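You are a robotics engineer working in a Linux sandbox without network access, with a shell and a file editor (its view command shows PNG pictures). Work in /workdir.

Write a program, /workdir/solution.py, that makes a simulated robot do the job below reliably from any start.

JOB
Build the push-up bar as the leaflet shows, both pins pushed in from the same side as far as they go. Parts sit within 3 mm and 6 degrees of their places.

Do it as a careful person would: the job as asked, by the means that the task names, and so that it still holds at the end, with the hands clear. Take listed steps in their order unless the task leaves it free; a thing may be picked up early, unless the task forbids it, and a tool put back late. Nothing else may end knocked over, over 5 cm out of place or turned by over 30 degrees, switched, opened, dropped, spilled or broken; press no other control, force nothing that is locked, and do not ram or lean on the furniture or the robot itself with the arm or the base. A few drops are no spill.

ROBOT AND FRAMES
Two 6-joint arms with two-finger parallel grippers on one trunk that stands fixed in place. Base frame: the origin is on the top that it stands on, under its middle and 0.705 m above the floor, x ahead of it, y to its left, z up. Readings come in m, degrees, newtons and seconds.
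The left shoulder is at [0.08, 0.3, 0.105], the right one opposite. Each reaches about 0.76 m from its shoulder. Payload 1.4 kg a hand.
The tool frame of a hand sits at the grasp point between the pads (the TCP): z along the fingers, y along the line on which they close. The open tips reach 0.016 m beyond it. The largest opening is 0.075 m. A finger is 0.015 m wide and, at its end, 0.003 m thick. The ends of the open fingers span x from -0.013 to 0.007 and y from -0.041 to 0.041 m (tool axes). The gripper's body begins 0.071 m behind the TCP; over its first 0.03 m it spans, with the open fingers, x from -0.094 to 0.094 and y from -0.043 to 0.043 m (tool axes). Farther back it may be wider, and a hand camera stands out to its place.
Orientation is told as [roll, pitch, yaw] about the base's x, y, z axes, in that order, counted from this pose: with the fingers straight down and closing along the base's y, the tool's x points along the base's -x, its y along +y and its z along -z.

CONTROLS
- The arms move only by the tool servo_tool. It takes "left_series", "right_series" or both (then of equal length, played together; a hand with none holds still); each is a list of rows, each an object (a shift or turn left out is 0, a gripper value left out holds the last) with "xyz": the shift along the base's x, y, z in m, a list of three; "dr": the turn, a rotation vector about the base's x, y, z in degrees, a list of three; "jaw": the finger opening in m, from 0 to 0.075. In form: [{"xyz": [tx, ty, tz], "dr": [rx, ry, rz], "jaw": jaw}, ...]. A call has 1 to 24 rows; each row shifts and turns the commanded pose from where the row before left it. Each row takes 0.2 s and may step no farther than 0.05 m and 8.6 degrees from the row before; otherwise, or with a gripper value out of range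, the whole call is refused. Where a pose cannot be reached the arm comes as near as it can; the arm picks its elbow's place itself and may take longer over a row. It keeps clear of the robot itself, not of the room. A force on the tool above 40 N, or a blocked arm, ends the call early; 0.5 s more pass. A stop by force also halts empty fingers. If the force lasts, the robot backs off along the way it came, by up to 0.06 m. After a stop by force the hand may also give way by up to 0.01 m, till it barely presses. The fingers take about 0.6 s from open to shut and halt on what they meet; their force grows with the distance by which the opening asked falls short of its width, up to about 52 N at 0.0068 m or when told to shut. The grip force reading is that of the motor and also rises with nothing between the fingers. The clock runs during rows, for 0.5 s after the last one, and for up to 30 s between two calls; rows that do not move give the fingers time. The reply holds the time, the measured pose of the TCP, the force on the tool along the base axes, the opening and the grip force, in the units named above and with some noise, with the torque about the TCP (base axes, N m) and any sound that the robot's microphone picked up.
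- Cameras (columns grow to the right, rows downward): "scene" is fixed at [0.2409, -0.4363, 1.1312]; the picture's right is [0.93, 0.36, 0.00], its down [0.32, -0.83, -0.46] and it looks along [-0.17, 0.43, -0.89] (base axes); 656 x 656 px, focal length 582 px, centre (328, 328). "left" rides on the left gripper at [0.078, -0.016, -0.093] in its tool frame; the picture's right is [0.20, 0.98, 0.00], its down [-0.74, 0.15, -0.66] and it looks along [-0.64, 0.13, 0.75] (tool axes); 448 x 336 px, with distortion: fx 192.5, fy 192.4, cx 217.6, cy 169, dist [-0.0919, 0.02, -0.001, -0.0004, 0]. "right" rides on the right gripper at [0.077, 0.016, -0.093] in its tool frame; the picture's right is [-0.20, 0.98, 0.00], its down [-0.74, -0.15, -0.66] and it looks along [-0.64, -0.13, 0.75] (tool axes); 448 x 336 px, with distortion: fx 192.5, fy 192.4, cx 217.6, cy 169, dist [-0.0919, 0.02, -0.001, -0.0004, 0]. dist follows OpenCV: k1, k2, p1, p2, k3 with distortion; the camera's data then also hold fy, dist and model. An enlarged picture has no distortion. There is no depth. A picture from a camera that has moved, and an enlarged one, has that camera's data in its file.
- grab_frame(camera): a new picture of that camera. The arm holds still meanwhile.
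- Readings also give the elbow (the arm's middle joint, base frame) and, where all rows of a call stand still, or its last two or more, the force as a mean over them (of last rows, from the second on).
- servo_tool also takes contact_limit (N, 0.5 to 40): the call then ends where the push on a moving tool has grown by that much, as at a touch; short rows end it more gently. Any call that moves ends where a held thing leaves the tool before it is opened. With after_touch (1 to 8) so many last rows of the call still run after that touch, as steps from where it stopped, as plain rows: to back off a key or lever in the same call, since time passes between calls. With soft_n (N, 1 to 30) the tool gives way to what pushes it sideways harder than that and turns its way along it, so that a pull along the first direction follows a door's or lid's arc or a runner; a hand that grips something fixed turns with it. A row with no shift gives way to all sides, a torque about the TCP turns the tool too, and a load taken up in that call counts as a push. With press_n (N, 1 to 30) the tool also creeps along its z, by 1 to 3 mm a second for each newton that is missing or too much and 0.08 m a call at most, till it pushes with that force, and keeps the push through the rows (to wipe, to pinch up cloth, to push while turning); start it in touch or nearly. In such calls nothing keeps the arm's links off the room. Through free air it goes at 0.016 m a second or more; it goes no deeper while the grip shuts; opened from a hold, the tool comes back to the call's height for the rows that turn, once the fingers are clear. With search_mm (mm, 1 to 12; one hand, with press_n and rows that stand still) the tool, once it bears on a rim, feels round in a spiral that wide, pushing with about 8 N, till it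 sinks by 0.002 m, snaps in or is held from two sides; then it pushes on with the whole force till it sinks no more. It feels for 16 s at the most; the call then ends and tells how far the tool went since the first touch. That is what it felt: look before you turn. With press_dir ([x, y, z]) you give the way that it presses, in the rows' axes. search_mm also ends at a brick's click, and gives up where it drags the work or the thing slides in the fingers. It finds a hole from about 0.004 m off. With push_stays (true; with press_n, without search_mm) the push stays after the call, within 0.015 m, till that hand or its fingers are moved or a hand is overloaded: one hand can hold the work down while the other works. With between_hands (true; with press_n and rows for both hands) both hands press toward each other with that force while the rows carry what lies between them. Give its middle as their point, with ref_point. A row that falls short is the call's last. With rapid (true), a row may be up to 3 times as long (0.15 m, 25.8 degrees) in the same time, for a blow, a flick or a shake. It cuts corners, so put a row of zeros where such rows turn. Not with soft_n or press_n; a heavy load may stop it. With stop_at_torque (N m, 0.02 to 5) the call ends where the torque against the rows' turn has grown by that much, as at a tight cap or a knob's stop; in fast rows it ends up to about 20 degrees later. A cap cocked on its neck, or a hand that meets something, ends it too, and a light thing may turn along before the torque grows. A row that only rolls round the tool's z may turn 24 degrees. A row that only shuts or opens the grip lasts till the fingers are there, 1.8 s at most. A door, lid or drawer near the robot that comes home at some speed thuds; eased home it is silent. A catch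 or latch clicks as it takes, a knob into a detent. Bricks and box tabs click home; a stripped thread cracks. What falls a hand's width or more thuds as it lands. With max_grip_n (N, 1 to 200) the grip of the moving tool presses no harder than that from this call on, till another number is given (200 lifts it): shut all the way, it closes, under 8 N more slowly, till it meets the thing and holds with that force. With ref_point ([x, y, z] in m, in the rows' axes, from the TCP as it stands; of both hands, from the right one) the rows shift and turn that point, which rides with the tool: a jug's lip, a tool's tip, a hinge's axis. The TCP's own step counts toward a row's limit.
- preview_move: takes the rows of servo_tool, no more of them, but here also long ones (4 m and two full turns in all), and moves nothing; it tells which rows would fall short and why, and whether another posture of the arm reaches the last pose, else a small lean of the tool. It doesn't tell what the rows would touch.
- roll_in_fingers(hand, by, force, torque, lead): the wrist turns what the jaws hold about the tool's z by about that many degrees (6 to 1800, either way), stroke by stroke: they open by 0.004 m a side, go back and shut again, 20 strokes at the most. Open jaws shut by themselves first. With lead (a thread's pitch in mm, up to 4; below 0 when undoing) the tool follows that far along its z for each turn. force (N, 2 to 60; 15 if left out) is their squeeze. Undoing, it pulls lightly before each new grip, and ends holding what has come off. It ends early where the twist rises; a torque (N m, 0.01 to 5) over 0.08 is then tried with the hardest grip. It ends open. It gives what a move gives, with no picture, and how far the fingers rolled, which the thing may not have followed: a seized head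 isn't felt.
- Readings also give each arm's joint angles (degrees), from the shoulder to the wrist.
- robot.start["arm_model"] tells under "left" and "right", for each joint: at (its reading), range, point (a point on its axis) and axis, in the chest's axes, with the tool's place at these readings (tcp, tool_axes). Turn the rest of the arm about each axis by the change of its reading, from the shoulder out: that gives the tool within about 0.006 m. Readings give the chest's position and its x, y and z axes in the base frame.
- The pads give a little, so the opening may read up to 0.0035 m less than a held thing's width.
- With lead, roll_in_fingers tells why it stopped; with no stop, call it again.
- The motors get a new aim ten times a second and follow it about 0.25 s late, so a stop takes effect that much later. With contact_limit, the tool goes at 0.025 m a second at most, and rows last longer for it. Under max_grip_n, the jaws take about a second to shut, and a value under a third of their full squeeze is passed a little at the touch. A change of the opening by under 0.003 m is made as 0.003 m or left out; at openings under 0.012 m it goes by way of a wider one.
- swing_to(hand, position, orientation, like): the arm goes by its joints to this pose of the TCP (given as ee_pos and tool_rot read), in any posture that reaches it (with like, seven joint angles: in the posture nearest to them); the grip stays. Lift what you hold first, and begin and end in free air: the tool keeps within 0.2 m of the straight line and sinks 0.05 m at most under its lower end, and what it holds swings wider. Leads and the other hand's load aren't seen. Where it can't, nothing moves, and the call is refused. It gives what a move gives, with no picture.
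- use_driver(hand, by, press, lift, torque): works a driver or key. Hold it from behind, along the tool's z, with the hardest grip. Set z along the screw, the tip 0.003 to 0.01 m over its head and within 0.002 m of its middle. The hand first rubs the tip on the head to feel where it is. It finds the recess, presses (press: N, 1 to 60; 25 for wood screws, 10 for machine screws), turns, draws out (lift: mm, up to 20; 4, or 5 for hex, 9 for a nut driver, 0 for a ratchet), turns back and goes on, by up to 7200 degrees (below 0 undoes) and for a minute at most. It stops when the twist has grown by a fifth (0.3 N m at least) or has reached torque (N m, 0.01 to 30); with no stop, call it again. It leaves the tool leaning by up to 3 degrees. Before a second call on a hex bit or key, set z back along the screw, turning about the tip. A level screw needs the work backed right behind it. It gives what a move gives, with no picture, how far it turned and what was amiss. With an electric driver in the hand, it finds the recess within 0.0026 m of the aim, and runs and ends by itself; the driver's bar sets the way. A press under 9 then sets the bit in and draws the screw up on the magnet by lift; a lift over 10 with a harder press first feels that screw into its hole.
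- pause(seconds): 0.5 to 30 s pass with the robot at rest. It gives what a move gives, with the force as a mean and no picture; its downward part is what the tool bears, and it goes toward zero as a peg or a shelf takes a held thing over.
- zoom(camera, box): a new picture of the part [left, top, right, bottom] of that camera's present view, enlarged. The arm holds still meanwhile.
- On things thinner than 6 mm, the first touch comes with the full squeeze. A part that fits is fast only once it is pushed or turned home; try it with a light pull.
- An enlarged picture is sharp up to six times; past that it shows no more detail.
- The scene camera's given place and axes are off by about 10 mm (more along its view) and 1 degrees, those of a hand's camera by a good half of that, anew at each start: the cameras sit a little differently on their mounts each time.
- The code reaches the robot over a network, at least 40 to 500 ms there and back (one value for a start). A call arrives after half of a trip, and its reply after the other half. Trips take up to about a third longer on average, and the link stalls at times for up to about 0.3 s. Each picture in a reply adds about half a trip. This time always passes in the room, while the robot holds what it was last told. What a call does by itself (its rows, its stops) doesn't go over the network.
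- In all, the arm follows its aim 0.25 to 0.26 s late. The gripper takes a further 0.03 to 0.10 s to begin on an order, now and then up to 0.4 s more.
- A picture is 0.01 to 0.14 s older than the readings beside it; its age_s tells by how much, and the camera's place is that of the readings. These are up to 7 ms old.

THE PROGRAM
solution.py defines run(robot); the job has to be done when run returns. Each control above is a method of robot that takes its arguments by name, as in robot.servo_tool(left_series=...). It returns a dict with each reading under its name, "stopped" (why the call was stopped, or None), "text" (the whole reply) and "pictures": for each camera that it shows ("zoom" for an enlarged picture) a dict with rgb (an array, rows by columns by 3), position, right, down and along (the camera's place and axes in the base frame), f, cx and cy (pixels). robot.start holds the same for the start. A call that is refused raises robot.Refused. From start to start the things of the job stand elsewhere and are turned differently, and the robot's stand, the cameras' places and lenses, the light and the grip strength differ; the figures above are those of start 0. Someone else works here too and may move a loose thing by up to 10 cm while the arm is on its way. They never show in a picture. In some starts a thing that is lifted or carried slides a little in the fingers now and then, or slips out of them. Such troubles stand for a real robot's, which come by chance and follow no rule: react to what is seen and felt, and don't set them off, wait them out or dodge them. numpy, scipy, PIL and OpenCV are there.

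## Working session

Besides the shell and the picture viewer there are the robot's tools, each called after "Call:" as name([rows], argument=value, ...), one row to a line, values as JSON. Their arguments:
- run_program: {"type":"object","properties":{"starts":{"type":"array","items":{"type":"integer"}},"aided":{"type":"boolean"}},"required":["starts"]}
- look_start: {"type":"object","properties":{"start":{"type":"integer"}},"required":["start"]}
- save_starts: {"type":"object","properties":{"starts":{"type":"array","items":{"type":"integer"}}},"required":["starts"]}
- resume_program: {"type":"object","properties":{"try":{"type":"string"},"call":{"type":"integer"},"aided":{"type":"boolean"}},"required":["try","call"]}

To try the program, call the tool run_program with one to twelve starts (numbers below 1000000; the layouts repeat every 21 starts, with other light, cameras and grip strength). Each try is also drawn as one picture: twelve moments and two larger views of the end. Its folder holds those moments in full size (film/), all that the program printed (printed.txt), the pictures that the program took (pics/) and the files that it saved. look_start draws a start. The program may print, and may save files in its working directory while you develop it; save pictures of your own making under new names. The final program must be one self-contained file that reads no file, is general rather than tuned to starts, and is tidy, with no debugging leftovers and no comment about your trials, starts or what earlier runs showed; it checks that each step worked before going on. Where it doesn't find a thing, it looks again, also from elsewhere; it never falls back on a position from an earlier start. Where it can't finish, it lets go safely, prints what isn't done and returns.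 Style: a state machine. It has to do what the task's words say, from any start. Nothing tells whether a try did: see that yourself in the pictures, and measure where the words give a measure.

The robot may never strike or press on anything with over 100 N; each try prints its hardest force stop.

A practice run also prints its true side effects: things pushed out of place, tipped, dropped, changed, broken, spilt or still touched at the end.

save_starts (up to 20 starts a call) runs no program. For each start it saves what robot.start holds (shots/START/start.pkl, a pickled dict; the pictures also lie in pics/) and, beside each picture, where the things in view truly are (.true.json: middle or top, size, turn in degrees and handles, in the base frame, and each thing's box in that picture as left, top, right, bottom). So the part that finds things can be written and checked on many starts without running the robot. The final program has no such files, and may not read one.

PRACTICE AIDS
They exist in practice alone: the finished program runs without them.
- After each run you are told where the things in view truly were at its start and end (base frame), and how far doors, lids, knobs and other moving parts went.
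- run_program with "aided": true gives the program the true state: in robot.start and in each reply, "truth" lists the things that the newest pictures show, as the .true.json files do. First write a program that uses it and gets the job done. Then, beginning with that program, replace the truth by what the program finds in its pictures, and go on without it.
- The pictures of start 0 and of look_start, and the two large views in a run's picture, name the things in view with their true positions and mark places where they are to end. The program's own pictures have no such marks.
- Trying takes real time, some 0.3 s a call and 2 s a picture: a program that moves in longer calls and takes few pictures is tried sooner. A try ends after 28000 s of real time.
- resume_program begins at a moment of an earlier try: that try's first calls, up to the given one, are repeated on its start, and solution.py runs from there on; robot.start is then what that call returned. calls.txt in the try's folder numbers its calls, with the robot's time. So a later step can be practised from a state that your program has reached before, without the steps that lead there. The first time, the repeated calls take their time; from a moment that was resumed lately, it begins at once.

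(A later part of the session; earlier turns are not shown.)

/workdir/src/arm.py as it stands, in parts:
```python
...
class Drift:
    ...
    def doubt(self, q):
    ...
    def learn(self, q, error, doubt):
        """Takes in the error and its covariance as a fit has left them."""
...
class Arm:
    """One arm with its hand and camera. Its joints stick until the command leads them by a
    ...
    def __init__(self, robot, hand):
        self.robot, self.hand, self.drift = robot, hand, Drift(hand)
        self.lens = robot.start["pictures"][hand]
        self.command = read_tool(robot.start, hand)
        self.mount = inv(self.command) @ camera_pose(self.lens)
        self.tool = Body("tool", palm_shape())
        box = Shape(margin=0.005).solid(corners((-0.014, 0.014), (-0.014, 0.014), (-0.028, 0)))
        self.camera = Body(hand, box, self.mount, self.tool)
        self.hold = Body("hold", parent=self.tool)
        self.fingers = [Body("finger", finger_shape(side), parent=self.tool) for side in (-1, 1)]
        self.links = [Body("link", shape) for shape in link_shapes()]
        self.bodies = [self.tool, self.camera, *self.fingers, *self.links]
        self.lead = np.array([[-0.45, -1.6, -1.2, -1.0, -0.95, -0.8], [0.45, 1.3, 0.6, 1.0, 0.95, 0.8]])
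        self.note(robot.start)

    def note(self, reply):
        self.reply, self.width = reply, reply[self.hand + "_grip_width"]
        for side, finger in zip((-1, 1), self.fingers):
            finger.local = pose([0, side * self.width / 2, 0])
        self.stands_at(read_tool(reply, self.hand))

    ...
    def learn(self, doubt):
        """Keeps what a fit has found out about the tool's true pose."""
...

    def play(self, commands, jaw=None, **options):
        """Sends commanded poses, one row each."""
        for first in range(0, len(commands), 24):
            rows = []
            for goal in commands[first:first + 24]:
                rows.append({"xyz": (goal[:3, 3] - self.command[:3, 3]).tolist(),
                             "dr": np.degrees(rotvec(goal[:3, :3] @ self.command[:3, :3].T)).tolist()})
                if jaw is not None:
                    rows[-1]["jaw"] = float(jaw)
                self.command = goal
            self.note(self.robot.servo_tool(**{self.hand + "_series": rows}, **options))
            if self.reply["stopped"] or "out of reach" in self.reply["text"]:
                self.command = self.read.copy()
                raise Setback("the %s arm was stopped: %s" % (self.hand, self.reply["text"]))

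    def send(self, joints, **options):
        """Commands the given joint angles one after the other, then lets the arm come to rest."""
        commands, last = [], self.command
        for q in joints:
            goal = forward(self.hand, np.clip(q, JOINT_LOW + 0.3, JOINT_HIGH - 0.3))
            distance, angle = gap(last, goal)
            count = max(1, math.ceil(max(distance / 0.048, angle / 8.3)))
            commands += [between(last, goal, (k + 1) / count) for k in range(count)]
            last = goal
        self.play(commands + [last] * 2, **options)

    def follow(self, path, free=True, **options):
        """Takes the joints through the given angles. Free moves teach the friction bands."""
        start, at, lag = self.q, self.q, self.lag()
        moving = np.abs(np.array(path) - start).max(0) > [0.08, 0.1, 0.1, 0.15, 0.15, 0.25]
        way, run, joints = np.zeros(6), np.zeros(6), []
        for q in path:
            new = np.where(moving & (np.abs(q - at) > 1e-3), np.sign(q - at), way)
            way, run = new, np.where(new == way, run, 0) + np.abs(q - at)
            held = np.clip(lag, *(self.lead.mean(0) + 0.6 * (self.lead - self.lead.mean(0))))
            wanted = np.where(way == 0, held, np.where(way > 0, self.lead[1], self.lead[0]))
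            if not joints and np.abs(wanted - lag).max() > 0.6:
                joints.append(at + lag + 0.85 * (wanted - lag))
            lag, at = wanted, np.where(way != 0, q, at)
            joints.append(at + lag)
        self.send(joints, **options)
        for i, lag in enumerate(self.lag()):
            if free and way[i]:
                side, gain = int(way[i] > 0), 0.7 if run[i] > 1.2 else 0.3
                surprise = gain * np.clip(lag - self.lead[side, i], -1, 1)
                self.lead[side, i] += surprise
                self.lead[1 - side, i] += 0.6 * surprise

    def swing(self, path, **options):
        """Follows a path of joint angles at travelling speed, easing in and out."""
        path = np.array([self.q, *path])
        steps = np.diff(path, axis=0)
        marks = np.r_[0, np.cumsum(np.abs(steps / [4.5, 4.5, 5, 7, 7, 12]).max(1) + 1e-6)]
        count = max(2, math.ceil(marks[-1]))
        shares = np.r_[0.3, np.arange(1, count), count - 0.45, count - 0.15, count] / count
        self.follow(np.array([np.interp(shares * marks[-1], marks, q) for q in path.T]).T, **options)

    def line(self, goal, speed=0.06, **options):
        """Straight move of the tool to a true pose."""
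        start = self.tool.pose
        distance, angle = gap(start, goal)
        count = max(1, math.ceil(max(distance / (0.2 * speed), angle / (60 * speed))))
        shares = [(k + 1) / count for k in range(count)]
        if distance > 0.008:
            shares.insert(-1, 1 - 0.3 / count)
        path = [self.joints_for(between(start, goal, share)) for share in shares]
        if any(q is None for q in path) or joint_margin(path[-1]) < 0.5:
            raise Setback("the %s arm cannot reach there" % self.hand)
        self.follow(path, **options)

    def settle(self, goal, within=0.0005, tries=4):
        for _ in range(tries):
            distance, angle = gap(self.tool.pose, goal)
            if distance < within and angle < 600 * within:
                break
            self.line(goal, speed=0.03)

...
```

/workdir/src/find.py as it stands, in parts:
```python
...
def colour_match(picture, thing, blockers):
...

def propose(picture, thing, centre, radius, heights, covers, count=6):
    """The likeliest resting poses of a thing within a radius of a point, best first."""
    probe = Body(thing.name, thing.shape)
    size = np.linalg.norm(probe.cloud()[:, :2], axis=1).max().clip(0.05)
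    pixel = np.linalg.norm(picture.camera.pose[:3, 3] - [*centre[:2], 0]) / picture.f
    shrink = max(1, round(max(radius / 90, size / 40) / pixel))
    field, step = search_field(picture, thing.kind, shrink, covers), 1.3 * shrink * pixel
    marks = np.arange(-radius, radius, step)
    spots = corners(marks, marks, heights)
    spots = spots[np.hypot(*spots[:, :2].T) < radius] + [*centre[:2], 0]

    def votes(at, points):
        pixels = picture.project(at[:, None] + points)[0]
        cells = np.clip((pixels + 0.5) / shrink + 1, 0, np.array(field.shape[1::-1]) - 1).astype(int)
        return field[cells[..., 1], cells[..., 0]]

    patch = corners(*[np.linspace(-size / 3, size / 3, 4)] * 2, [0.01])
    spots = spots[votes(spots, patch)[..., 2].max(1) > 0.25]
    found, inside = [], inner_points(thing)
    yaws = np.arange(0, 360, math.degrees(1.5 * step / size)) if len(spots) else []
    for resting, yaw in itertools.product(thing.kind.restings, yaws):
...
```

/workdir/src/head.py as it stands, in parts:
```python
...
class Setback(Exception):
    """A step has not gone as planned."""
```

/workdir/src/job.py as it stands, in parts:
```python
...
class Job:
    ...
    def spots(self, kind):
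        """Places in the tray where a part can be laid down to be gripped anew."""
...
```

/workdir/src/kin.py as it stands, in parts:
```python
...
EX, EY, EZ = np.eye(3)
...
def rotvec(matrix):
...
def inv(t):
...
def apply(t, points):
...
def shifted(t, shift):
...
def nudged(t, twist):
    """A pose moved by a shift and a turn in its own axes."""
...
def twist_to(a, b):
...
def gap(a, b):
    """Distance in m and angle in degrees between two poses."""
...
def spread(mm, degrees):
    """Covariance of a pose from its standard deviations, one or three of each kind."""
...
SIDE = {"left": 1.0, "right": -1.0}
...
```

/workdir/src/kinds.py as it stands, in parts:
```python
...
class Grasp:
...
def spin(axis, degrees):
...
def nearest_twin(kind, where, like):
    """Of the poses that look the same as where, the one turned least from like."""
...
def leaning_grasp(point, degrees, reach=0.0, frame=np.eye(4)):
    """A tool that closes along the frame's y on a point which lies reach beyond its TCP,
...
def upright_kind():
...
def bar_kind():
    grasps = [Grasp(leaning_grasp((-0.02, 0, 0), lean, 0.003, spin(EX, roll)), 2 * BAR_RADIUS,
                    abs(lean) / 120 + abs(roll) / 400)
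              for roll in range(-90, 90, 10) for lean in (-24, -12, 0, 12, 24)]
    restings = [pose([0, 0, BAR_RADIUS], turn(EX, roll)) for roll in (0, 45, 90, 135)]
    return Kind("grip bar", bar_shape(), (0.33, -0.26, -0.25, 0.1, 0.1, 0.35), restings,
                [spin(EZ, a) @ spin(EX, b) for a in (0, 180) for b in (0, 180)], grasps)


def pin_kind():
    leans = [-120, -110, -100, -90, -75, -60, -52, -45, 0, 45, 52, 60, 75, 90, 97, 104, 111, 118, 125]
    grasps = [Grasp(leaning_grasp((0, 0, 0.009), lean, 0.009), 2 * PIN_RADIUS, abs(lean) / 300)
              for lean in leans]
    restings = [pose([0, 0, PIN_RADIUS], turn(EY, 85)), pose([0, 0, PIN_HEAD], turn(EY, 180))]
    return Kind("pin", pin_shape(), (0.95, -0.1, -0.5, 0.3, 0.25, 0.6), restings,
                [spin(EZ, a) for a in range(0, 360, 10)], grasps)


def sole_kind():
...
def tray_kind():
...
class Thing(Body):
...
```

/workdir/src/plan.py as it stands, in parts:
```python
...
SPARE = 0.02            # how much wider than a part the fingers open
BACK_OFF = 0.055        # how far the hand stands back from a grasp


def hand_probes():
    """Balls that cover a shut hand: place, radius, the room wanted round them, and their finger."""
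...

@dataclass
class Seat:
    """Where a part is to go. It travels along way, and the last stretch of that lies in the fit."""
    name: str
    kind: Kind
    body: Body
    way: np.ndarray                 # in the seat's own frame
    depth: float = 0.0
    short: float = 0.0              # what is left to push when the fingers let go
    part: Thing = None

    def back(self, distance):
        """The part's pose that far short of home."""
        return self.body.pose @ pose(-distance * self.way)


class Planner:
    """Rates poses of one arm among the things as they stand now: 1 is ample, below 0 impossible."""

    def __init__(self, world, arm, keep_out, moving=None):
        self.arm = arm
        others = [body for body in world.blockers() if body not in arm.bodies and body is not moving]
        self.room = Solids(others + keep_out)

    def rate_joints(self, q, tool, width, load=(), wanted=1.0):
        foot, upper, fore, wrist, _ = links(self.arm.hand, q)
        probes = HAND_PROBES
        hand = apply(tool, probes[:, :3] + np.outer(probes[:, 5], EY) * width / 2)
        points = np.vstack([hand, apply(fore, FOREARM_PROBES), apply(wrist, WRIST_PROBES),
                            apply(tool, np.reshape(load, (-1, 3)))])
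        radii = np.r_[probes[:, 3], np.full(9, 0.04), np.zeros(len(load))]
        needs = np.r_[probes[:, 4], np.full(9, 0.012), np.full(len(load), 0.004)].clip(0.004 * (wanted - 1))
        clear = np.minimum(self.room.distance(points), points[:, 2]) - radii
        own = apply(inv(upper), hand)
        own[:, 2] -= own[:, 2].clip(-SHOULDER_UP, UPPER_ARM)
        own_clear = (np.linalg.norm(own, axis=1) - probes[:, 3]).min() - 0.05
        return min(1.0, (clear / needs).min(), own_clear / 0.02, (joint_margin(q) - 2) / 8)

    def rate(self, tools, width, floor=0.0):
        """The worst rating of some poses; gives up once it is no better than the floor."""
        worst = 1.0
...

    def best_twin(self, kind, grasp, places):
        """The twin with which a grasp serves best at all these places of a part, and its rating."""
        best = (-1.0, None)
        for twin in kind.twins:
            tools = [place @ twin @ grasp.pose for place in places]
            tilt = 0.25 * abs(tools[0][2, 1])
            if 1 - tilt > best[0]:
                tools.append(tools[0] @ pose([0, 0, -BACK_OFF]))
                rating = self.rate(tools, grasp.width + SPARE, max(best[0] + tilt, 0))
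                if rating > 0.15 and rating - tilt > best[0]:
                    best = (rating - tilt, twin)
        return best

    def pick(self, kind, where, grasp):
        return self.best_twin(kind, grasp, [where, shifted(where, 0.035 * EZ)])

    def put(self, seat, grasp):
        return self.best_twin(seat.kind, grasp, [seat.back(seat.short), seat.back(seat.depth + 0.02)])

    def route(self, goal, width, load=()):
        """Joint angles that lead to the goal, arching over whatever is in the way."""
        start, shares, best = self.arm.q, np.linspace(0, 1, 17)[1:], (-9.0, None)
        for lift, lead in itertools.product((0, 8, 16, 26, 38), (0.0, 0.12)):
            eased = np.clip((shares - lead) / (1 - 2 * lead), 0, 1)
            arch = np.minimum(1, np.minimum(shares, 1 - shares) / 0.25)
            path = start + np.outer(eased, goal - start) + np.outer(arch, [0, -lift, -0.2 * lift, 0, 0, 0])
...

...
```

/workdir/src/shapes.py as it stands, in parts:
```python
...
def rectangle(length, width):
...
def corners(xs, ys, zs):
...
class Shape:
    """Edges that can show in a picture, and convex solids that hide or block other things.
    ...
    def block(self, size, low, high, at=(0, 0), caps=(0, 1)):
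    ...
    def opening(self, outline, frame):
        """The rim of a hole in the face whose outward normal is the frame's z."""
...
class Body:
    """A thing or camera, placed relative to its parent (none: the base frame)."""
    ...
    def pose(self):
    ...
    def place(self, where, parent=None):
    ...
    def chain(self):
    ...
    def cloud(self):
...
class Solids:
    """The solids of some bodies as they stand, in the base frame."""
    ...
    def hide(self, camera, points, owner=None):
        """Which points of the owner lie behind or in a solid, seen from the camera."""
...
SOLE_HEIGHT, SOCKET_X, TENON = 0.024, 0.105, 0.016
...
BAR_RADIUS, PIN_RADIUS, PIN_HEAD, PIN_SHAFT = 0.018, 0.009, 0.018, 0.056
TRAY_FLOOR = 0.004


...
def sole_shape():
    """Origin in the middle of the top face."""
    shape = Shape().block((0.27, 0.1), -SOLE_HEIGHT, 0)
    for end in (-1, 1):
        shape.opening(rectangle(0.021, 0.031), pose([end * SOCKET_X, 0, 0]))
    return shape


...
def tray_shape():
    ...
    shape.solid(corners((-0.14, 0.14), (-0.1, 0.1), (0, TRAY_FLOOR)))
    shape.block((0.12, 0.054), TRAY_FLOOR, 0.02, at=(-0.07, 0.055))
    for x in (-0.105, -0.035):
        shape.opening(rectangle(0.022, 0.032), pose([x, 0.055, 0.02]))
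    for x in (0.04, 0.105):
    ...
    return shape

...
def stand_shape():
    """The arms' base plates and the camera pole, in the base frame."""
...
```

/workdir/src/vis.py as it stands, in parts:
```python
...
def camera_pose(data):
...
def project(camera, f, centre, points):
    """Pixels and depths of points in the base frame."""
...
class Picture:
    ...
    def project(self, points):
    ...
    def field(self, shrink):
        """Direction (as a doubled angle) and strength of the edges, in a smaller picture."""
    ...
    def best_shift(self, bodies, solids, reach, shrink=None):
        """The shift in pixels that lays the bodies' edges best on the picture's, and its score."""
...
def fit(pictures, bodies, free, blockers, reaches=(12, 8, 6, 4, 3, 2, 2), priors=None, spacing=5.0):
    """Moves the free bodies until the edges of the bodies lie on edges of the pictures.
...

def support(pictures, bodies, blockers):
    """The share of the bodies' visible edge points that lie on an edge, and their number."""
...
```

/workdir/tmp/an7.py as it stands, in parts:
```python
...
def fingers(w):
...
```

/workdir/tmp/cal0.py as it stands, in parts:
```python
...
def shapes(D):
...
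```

View /workdir/tmp/g.jpg

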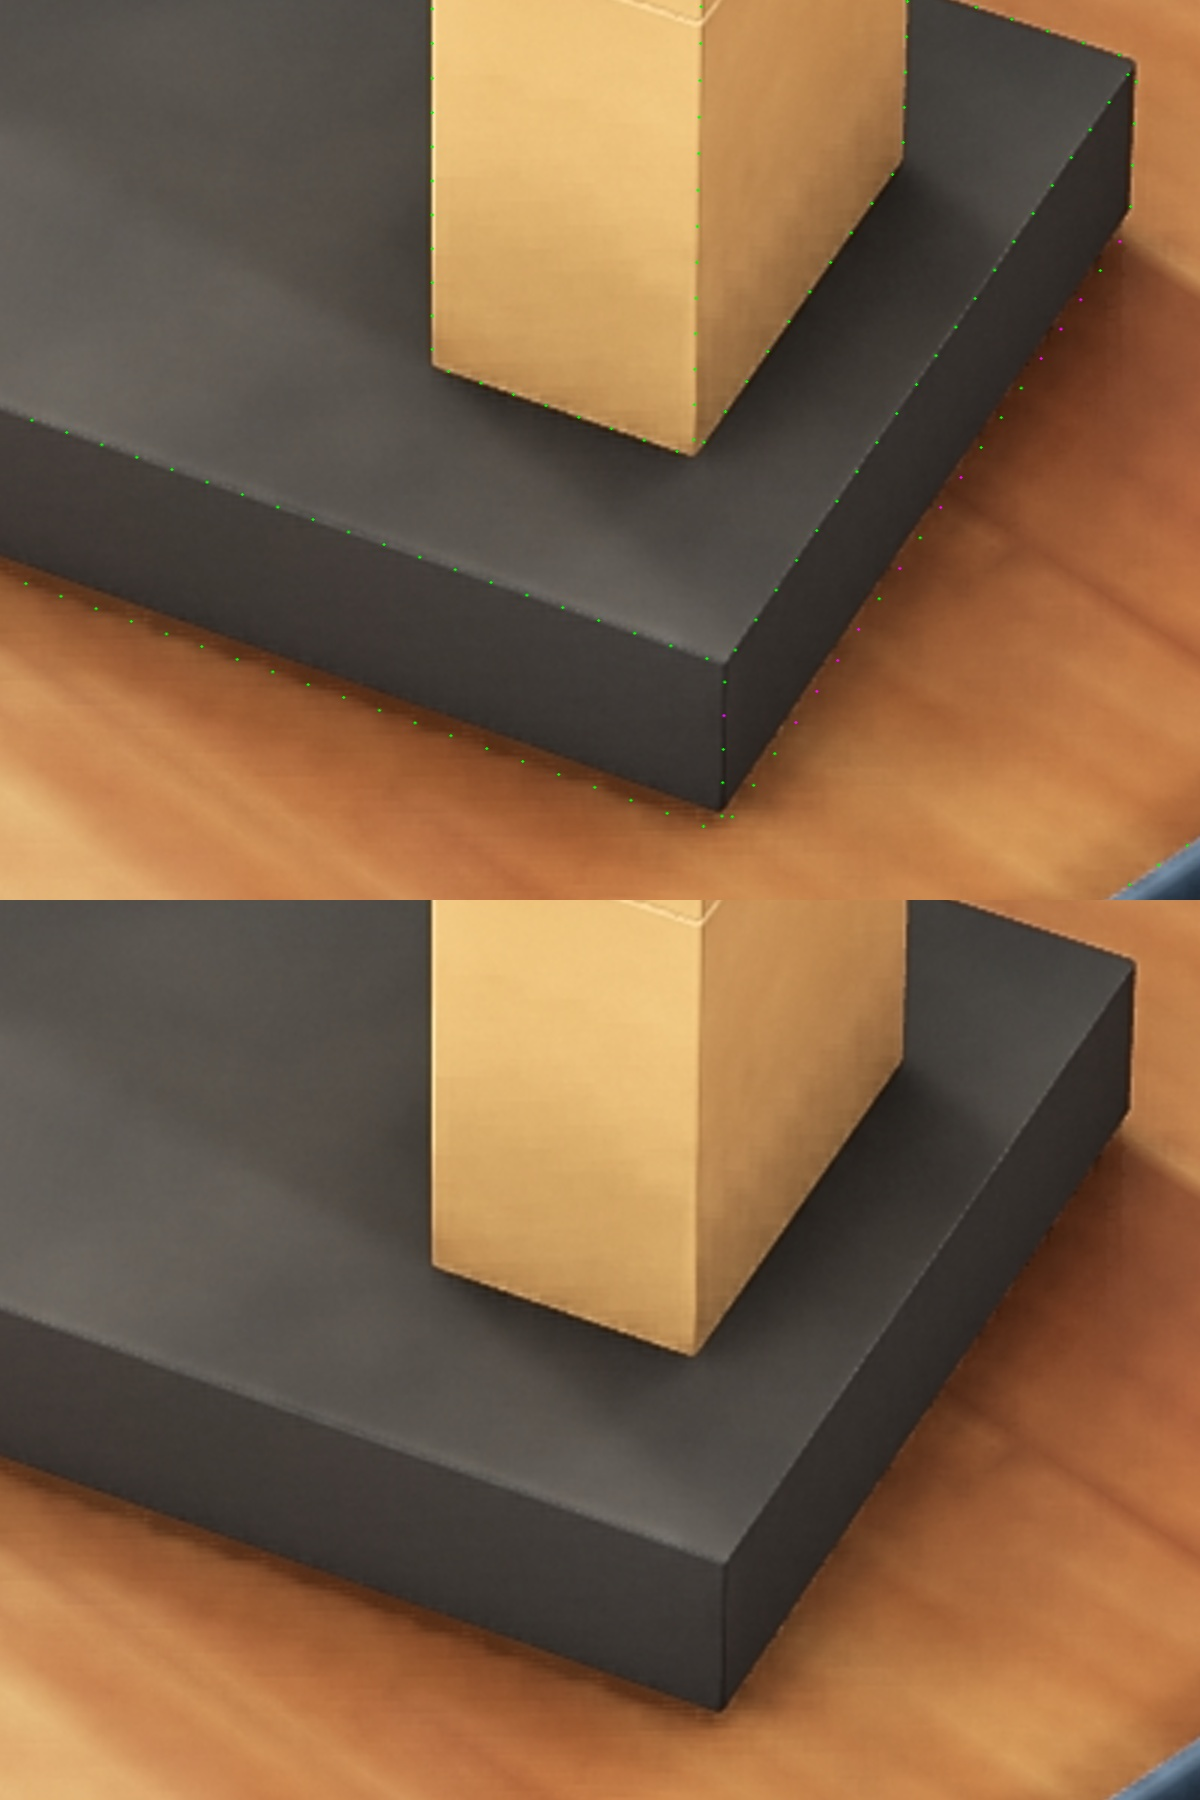

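```bash
cd /workdir && cp -r src old/src_013 && python - <<'EOF'
s=open('src/shapes.py').read()
s=s.replace('''    """Origin in the middle of the top face."""
    shape = Shape().block((0.27, 0.1), -SOLE_HEIGHT, 0)
    for end in (-1, 1):
        shape.opening(rectangle(0.021, 0.031), pose([end * SOCKET_X, 0, 0]))''','''    """Origin in the middle of the top face. It stands on low feet."""
    shape = Shape().block((0.27, 0.1), 0.003 - SOLE_HEIGHT, 0)
    for end in (-1, 1):
        shape.opening(SOCKET, pose([end * SOCKET_X, 0, 0]))''')
s=s.replace("TRAY_FLOOR = 0.004\n","TRAY_FLOOR, RACK_TOP = 0.004, 0.02\nSOCKET = rectangle(0.021, 0.031)\n")
s=s.replace("TRAY_FLOOR, 0.02, at=","TRAY_FLOOR, RACK_TOP, at=").replace("pose([x, 0.055, 0.02]))","pose([x, 0.055, RACK_TOP]))")
open('src/shapes.py','w').write(s)

s=open('src/vis.py').read()
s=s.replace('''def support(pictures''','''def snap(picture, body, doubt, bodies, solids):
    """Moves a body across the picture, or turns it if it carries the camera, as far as its
    covariance allows and to where the edges of the bodies suit best."""
    camera, where = picture.camera.pose, body.pose
    carrier = body in picture.camera.chain()
    seen = [other for other in bodies if (body in other.chain()) != carrier]
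    if seen:
        distance = max(0.05, min(np.linalg.norm(other.cloud().mean(0) - camera[:3, 3]) for other in seen))
        angle = math.sqrt(np.trace(doubt[:3, :3]) / distance ** 2 + carrier * np.trace(doubt[3:, 3:]))
        across, down = picture.best_shift(seen, solids, np.clip(1.7 * angle * picture.f, 8, 100))[0] / picture.f
        if carrier:
            body.place(nudged(camera, [0, 0, 0, down, -across, 0]) @ inv(camera) @ where, body.parent)
        else:
            body.place(shifted(where, camera[:3, :2] @ [across, down] * distance), body.parent)


def support(pictures''')
open('src/vis.py','w').write(s)

s=open('src/find.py').read()
s=s.replace("def propose(picture, thing, centre, radius, heights, covers, count=6):\n    \"\"\"The likeliest resting poses of a thing within a radius of a point, best first.\"\"\"",
 "def propose(picture, thing, centre, radius, ground, covers, count=6):\n    \"\"\"The likeliest resting poses of a thing within a radius of a point, best first.\n    ground gives the height of the surface under points.\"\"\"")
s=s.replace("corners(marks, marks, heights)","corners(marks, marks, [0])")
s=s.replace("+ [*centre[:2], 0]\n\n    def votes","+ [*centre[:2], 0]\n    spots[:, 2] = ground(spots)\n\n    def votes")
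open('src/find.py','w').write(s)

s=open('src/arm.py').read()
s=s.replace('''        self.note(robot.start)
''','''        self.shut = self.jolted = False
        self.note(robot.start)
''',1)
a=s.index("    def play("); b=s.index("    def send(")
s=s[:a]+'''    def play(self, commands, jaw=None):
        """Sends commanded poses, one row each."""
        for first in range(0, len(commands), 24):
            poses = [self.command, *commands[first:first + 24]]
            rows = [{"xyz": (b[:3, 3] - a[:3, 3]).tolist(),
                     "dr": np.degrees(rotvec(b[:3, :3] @ a[:3, :3].T)).tolist()}
                    for a, b in zip(poses, poses[1:])]
            if jaw is not None:
                rows[0]["jaw"] = float(jaw)
            self.note(self.robot.servo_tool(**{self.hand + "_series": rows}))
            self.command = poses[-1]
            if self.reply["stopped"] or "out of reach" in self.reply["text"]:
                self.command, self.jolted = self.read.copy(), True
                raise Setback("the %s arm was stopped: %s" % (self.hand, self.reply["stopped"]))

    def rebase(self):
        """After a stop the commanded pose is known only roughly; this sets it anew."""
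        goal, reply = self.read, self.reply
        self.note(self.robot.swing_to(hand=self.hand, position=list(reply[self.hand + "_ee_pos"]),
                                      orientation=list(reply[self.hand + "_tool_rot"])))
        self.command, self.jolted = goal, False

'''+s[b:]
s=s.replace("def send(self, joints, **options)","def send(self, joints)").replace("[last] * 2, **options)","[last] * 2)").replace("self.send(joints, **options)","self.send(joints)")
s=s.replace("def follow(self, path, free=True, **options)","def follow(self, path, free=True)").replace("def swing(self, path, **options)","def swing(self, path)").replace(".T, **options)",".T)")
s=s.replace("def line(self, goal, speed=0.06, **options)","def line(self, goal, speed=0.06, free=True)").replace("self.follow(path, **options)","self.follow(path, free)")
a=s.index("    def settle(")
s=s[:a]+'''    def relax(self):
        """Takes the strain off the joints, so that the hand stays put when it lets go."""
        self.send([self.q + self.lead.mean(0)])

    def grip(self, opening):
        self.play([self.command], min(opening, 0.075))
        self.shut = opening == 0
'''
s=s.replace("        self.reply, self.width = reply, reply[self.hand + \"_grip_width\"]\n","        self.reply, self.width = reply, reply[self.hand + \"_grip_width\"]\n")
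open('src/arm.py','w').write(s)
EOF
cat > src/world.py <<'EOF'


# -------------------------------------------------------------------- world

FLAT = spread((0.8, 0.8, 0.2), (0.05, 0.05, 0.3))
WOBBLY = spread(0.5, (1.0, 0.8, 0.8))
IN_PLACE = spread((2, 2, 1.5), 2)
IN_FINGERS = spread((2.5, 1.5, 2.5), (1.2, 3.5, 1.2))
SEEN = 0.55                 # the share of a thing's edges that a picture has to bear out
PIXELS_PER_M = 2400


def around(point, radius):
    return point + corners(*[(-radius, radius)] * 3)


class World:
    """The robot and the things as they are believed to stand, kept in line with pictures."""

    def __init__(self, robot):
        self.robot, self.chance = robot, np.random.default_rng(0)
        self.arms = {hand: Arm(robot, hand) for hand in SIDE}
        self.lens = robot.start["pictures"]["scene"]
        self.eye = Body("scene", local=camera_pose(self.lens))
        self.stand = Body("stand", stand_shape())
        self.sole, self.tray = Thing(sole_kind()), Thing(tray_kind())
        upright, pin, tray = upright_kind(), pin_kind(), self.tray
        self.parts = [Thing(upright, pose([x, 0.055, RACK_TOP + 0.0005]), tray) for x in (-0.105, -0.035)]
        self.parts += [Thing(bar_kind(), pose([0, -0.055, TRAY_FLOOR + BAR_RADIUS]), tray)]
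        self.parts += [Thing(pin, pose([x, 0.055, TRAY_FLOOR + PIN_SHAFT]), tray) for x in (0.04, 0.105)]
        self.known = set(self.parts)

    def things(self):
        """The things whose places are known."""
        return [thing for thing in (self.sole, self.tray, *self.parts)
                if all(link in self.known for link in thing.chain() if isinstance(link, Thing))]

    def family(self, body):
        return [thing for thing in self.things() if body in thing.chain()]

    def machine(self):
        return [self.stand, *self.arms["left"].bodies, *self.arms["right"].bodies]

    def blockers(self):
        return self.machine() + self.things()

    def ground(self, points):
        """Heights of the flat tops under some points."""
        tops = Solids([self.stand, *(thing for thing in (self.sole, self.tray) if thing in self.known)])
        return np.max([z * (tops.distance(level(points[:, :2], z - 0.001)) < 0)
                       for z in (TRAY_FLOOR, RACK_TOP, SOLE_HEIGHT)], axis=0)

    # ---- taking pictures

    def zoom(self, points, arm=None):
        """A picture of these points, by the arm's camera or else the scene camera."""
        camera, lens = (arm.camera, arm.lens) if arm else (self.eye, self.lens)
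        size = np.array(lens["rgb"].shape[1::-1])
        rays = np.clip(project(camera, 1.0, 0.0, points)[0], -1.4, 1.4)
        rays *= 1 + lens.get("dist", [0.0])[0] * (rays ** 2).sum(1, keepdims=True).clip(0, 1.5)
        pixels = np.clip(rays * lens["f"] + [lens["cx"], lens["cy"]], 0, size)
        low, high = pixels.min(0), pixels.max(0)
        needed = 1.15 * ((high - low) / size).max() + 0.03
        fine_enough = lens["f"] / np.linalg.norm(points.mean(0) - camera.pose[:3, 3]) / PIXELS_PER_M
        span = np.floor(size * np.clip(max(needed, fine_enough), 0.17, 1))
        corner = np.floor(np.clip((low + high - span) / 2, 0, size - span))
        box = [int(v) for v in (*corner, *(corner + span))]
        return Picture(self.robot.zoom(camera=camera.name, box=box)["pictures"]["zoom"], camera)

    def overview(self):
        return Picture(self.robot.grab_frame(camera="scene")["pictures"]["scene"], self.eye)

    def sees(self, pictures, *bodies):
        """Whether the pictures show the bodies where they are believed to be (None: not in view)."""
        blockers = self.blockers()
        shares, counts = np.array([support([picture], bodies, blockers) for picture in pictures]).T
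        if counts.sum() <= 15:
            return None
        return bool(shares @ counts > SEEN * counts.sum() and (shares[counts > 60] > 0.35).all())

    # ---- fitting

    def match(self, pictures, groups, free, tries=8, blockers=None):
        """Fits the free bodies to the pictures from several starting points and keeps the best.
        Every group of bodies counts about the same in every picture, whatever its size."""
        blockers, bodies = blockers or self.blockers(), list(dict.fromkeys(itertools.chain(*groups)))
        priors = best = {body: body.local for body in free}
        top, doubts, repeats = -math.inf, None, 0
        shaken = [body for body in free if np.trace(free[body][:3, :3]) > 0.0015 ** 2] or list(free)
        for attempt in range(tries):
            if attempt:
                body, scatter = shaken[-attempt % len(shaken)], 1.2 * (attempt > len(shaken))
                twist = self.chance.multivariate_normal(np.zeros(6), free[body])
                body.local = nudged(priors[body], scatter * twist)
                own = [picture for picture in pictures if body in picture.camera.chain()]
                for picture in own or self.chance.permutation(pictures):
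                    snap(picture, body, free[body], bodies, Solids(blockers))
            found = fit(pictures, bodies, free, blockers, priors=priors, spacing=6.0)
            shares, counts = np.array([support([picture], group, blockers)
                                       for picture in pictures for group in groups]).T
            strain = sum(twist @ np.linalg.solve(free[body], twist)
                         for body in free for twist in [twist_to(priors[body], body.local)])
            score = np.average(shares, weights=counts / (counts + 30) + 1e-9) - 0.0012 * strain
            repeats = 0 if score > top + 0.012 else repeats + (score > top - 0.012)
            if score > top:
                top, doubts, best = score, found, {body: body.local for body in free}
                worst = shares[counts > 30].min(initial=score)
            for body in free:
                body.local = best[body]
            if worst > 0.85 or (worst > 0.6 and repeats > len(shaken)):
                break
        return doubts

    def look(self, arms, points, loose):
        """Takes pictures of the points and fits the hands, the sole, the tray and the loose bodies,
        with more leeway for those that are not where they were. Returns the pictures."""
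        pictures = [self.zoom(points, arm) for arm in arms]
        if Solids(self.machine()).hide(self.eye, points).mean() < 0.75:
            pictures.append(self.zoom(points))
        missing = self.refit(arms, pictures, loose, 12 if all(arm.drift.q is not None for arm in arms) else 30)
        if missing:
            self.refit(arms, pictures, loose | {body: 12 * loose[body] for body in missing}, 30)
        return pictures

    def refit(self, arms, pictures, loose, tries):
        """Undoes what the pictures do not bear out, and returns the loose bodies among that."""
        things = self.things()
        free = {arm.tool: arm.drift.doubt(arm.q) for arm in arms}
        free |= {thing: FLAT for thing in (self.sole, self.tray) if thing in things} | loose
        fixed = [thing for thing in things if not any(arm.tool in thing.chain() for arm in self.arms.values())]
        own = {body: [body] if body.shape else self.family(body) for body in free}
        before = {body: body.local for body in free}
        doubts = self.match(pictures, [fixed, *(own[body] for body in loose)], free, tries)
        verdicts = {body: self.sees(pictures, *own[body]) for body in list(free)[len(arms):]}
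        for arm, picture in zip(arms, pictures):
            if self.sees([picture], *fixed):
                arm.learn(doubts[arm.tool])
            else:
                verdicts[arm.tool] = False
        for body, verdict in verdicts.items():
            if not verdict:
                body.local = before[body]
        return [body for body in loose if verdicts[body] is False]

    def aim_scene_camera(self):
        """Corrects the scene camera's place by the arms' base plates."""
        picture, machine, prior = self.overview(), self.machine(), self.eye.local
        shift, _ = picture.best_shift([self.stand], Solids(machine), 0.045 * picture.f, 1)
        self.eye.local = nudged(prior, np.r_[0, 0, 0, shift[1], -shift[0], 0] / picture.f)
        fit([picture], [self.stand], {self.eye: spread((7, 7, 12), 0.7)}, machine, (4, 3, 2, 2),
            {self.eye: prior}, 3.0)
        if support([picture], [self.stand], machine)[0] < SEEN:
            self.eye.local = prior

    def aim_hand_camera(self, arm, pictures):
        """Corrects a hand camera's place on its mount by the fingers."""
        hand = [arm.tool, *arm.fingers]
        self.match(pictures, [arm.fingers], {arm.camera: spread(3.5, 0.5)}, 16, hand)
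        if support(pictures, arm.fingers, hand)[0] < SEEN:
            arm.camera.local = arm.mount

    def level(self, pictures, loose):
        """Lays the sole and the tray flat, where they and the loose bodies suit the pictures best."""
        things = [thing for thing in (self.sole, self.tray) if thing in self.known]
        free = {thing: spread((10, 10, 0.05), (0.02, 0.02, 2)) for thing in things} | loose
        priors = {body: body.local for body in free}
        for thing in things:
            where = thing.pose
            heading = spin(EZ, math.degrees(math.atan2(where[1, 0], where[0, 0])))
            priors[thing] = shifted(heading @ thing.kind.restings[0], where[:3, 3] * [1, 1, 0])
        fit(pictures, [self.stand, *self.things()], free, self.blockers(), (4, 4, 4, 3, 2, 2, 2), priors)

    # ---- finding

    def confirm(self, thing, pictures):
        """Whether nothing in the pictures speaks against a thing's believed place."""
        was = thing.local
        self.match(pictures, [[thing]], {thing: IN_PLACE if thing in self.parts else 16 * FLAT}, 6)
        verdict = self.sees(pictures, thing)
        if not verdict or gap(was, thing.local)[0] < 0.001:
            thing.local = was
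        return verdict is not False

    def find(self, thing, picture, centre, radius, arm=None, hints=()):
        """Seeks a thing around a point of the picture, and makes sure of it in a closer picture,
        which is returned (None if it is not found). Hints are further poses to try."""
        self.known.discard(thing)
        was, parent, small = thing.pose, thing.parent, thing in self.parts
        covers = self.machine() + [part for part in self.things() if part in self.parts]
        play = spread(4, 6) if small else spread((6, 6, 0.1), (0.02, 0.02, 3))
        places = propose(picture, thing, centre, radius, self.ground if small else lambda _: 0.0, covers)
        if thing is self.tray:
            places += [where @ spin(EZ, 180) for where in places[:2]]
        self.known.add(thing)
        family, ranked = self.family(thing), []
        for where in [*places, *hints]:
            thing.place(where)
            fit([picture], family, {thing: play}, self.blockers(), (4, 3, 2, 2), spacing=3.0)
            share, count = support([picture], family, self.blockers())
            ranked.append((share * count / (count + 5) + 0.3 * colour_match(picture, thing, self.blockers()),
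                           thing.pose))
        for _, where in sorted(ranked, key=lambda item: -item[0])[:3]:
            thing.place(nearest_twin(thing.kind, where, was))
            closer = self.zoom(thing.cloud(), arm)
            self.match([closer], [family], {thing: play + spread((0, 0, 8), (0.4, 0.4, 0))}, 12)
            if self.sees([closer], *family) and colour_match(closer, thing, self.blockers()) > 0.2:
                return closer
        thing.place(was, parent)
        self.known.discard(thing)
        return None
EOF
python - <<'EOF'
s=open('/workdir/src/kinds.py').read()
s=s.replace('''    grasps = [Grasp(leaning_grasp((-0.02, 0, 0), lean, 0.003, spin(EX, roll)), 2 * BAR_RADIUS,
                    abs(lean) / 120 + abs(roll) / 400)
              for roll in range(-90, 90, 10) for lean in (-24, -12, 0, 12, 24)]''','''    grasps = [Grasp(leaning_grasp((x, 0, 0), lean, 0.003, spin(EX, roll)), 2 * BAR_RADIUS,
                    abs(lean) / 120 + abs(roll) / 400 + abs(x + 0.01) * 5)
              for x in (-0.02, 0.02) for roll in range(-90, 90, 10) for lean in range(-36, 37, 12)]''')
s=s.replace('''    leans = [-120, -110, -100, -90, -75, -60, -52, -45, 0, 45, 52, 60, 75, 90, 97, 104, 111, 118, 125]
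    grasps = [Grasp(leaning_grasp((0, 0, 0.009), lean, 0.009), 2 * PIN_RADIUS, abs(lean) / 300)
              for lean in leans]''','''    leans = [-110, -100, -90, -75, -60, -52, -45, 0, 45, 52, 60, 75, 83, 90, 97, 104, 111, 118]
    grasps = [Grasp(leaning_grasp((0, 0, 0.012), lean, 0.009), 2 * PIN_RADIUS, abs(lean) / 300)
              for lean in leans]''')
open('/workdir/src/kinds.py','w').write(s)

s=open('/workdir/src/plan.py').read()
a=s.index("@dataclass\nclass Seat"); b=s.index("    def rate_joints")
s=s[:a]+'''@dataclass
class Seat:
    """Where a part is to go. It travels down the body's z, the last stretch of that in the fit."""
    name: str
    kind: Kind
    body: Body
    depth: float = 0.0
    snug: float = 0.0015                            # the gap that may be left
    lying: np.ndarray = field(default_factory=lambda: np.eye(4))     # the part's pose in the body
    marks: list = field(default_factory=list)       # what has to be seen before the part goes in
    part: Thing = None

    def back(self, distance):
        """The part's pose that far short of home."""
        return self.body.pose @ pose(distance * EZ) @ self.lying

    def offset(self, part):
        """How far a part is short of home, its leading end to the side, and how it is turned."""
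        home = self.back(0)
        where = nearest_twin(self.kind, part.pose, home)
        end = apply(inv(self.body.pose) @ where @ inv(self.lying), -self.depth * EZ)
        turned = gap(home, where)[1]
        if len(self.kind.twins) > 4:
            turned = math.degrees(math.acos(min(1.0, home[:3, 2] @ where[:3, 2])))
        return end[2] + self.depth, math.hypot(*end[:2]), turned

    def has_entered(self, part):
        short, aside, turned = self.offset(part)
        return -0.004 < short < self.depth - 0.004 and aside < 0.004 and turned < 8

    def is_filled_by(self, part):
        short, aside, turned = self.offset(part)
        return -0.003 < short < self.snug + 0.0005 and aside < 0.003 and turned < 5


@dataclass
class Plan:
    rating: float
    arm: Arm
    twin: np.ndarray        # of the part, as it is picked
    grasp: Grasp
    target: Seat


class Planner:
    """Rates poses of one arm among some bodies: 1 is ample, below 0 impossible."""

    def __init__(self, arm, bodies):
        self.arm, self.room = arm, Solids(bodies)

'''+s[b:]
a=s.index("    def best_twin"); b=s.index("    def route")
s=s[:a]+'''    def best_twin(self, kind, grasp, places):
        """The rating of a grasp at all these places of a part, and the twin that serves best."""
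        best = (-1.0, None)
        for twin in kind.twins:
            tools = [place @ twin @ grasp.pose for place in places]
            tilt = 0.25 * abs(tools[0][2, 1])
            if 1 - tilt > best[0]:
                floor = max(best[0] + tilt, 0)
                rating = self.rate([*tools, tools[0] @ pose(-BACK_OFF * EZ)], grasp.width + SPARE, floor)
                if rating > floor:
                    rating = min(rating, self.rate(tools[:1], grasp.width) + 0.5)
                if rating > 0.15 and rating - tilt > best[0]:
                    best = (rating - tilt, twin)
        return best

    def pick(self, kind, where, grasp):
        return self.best_twin(kind, grasp, [where, shifted(where, LIFT * EZ)])

    def put(self, seat, grasp):
        return self.best_twin(seat.kind, grasp, [seat.back(0), seat.back(seat.depth + HOVER)])

'''+s[b:]
s=s.replace("BACK_OFF = 0.055        # how far the hand stands back from a grasp\n","BACK_OFF = 0.055        # how far the hand stands back from a grasp\nLIFT = 0.038            # how far a part is lifted out of its holder\nHOVER = 0.026           # how far a part stands off from the mouth of its seat\n")
open('/workdir/src/plan.py','w').write(s)
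EOF
```

```text
(no output)
```

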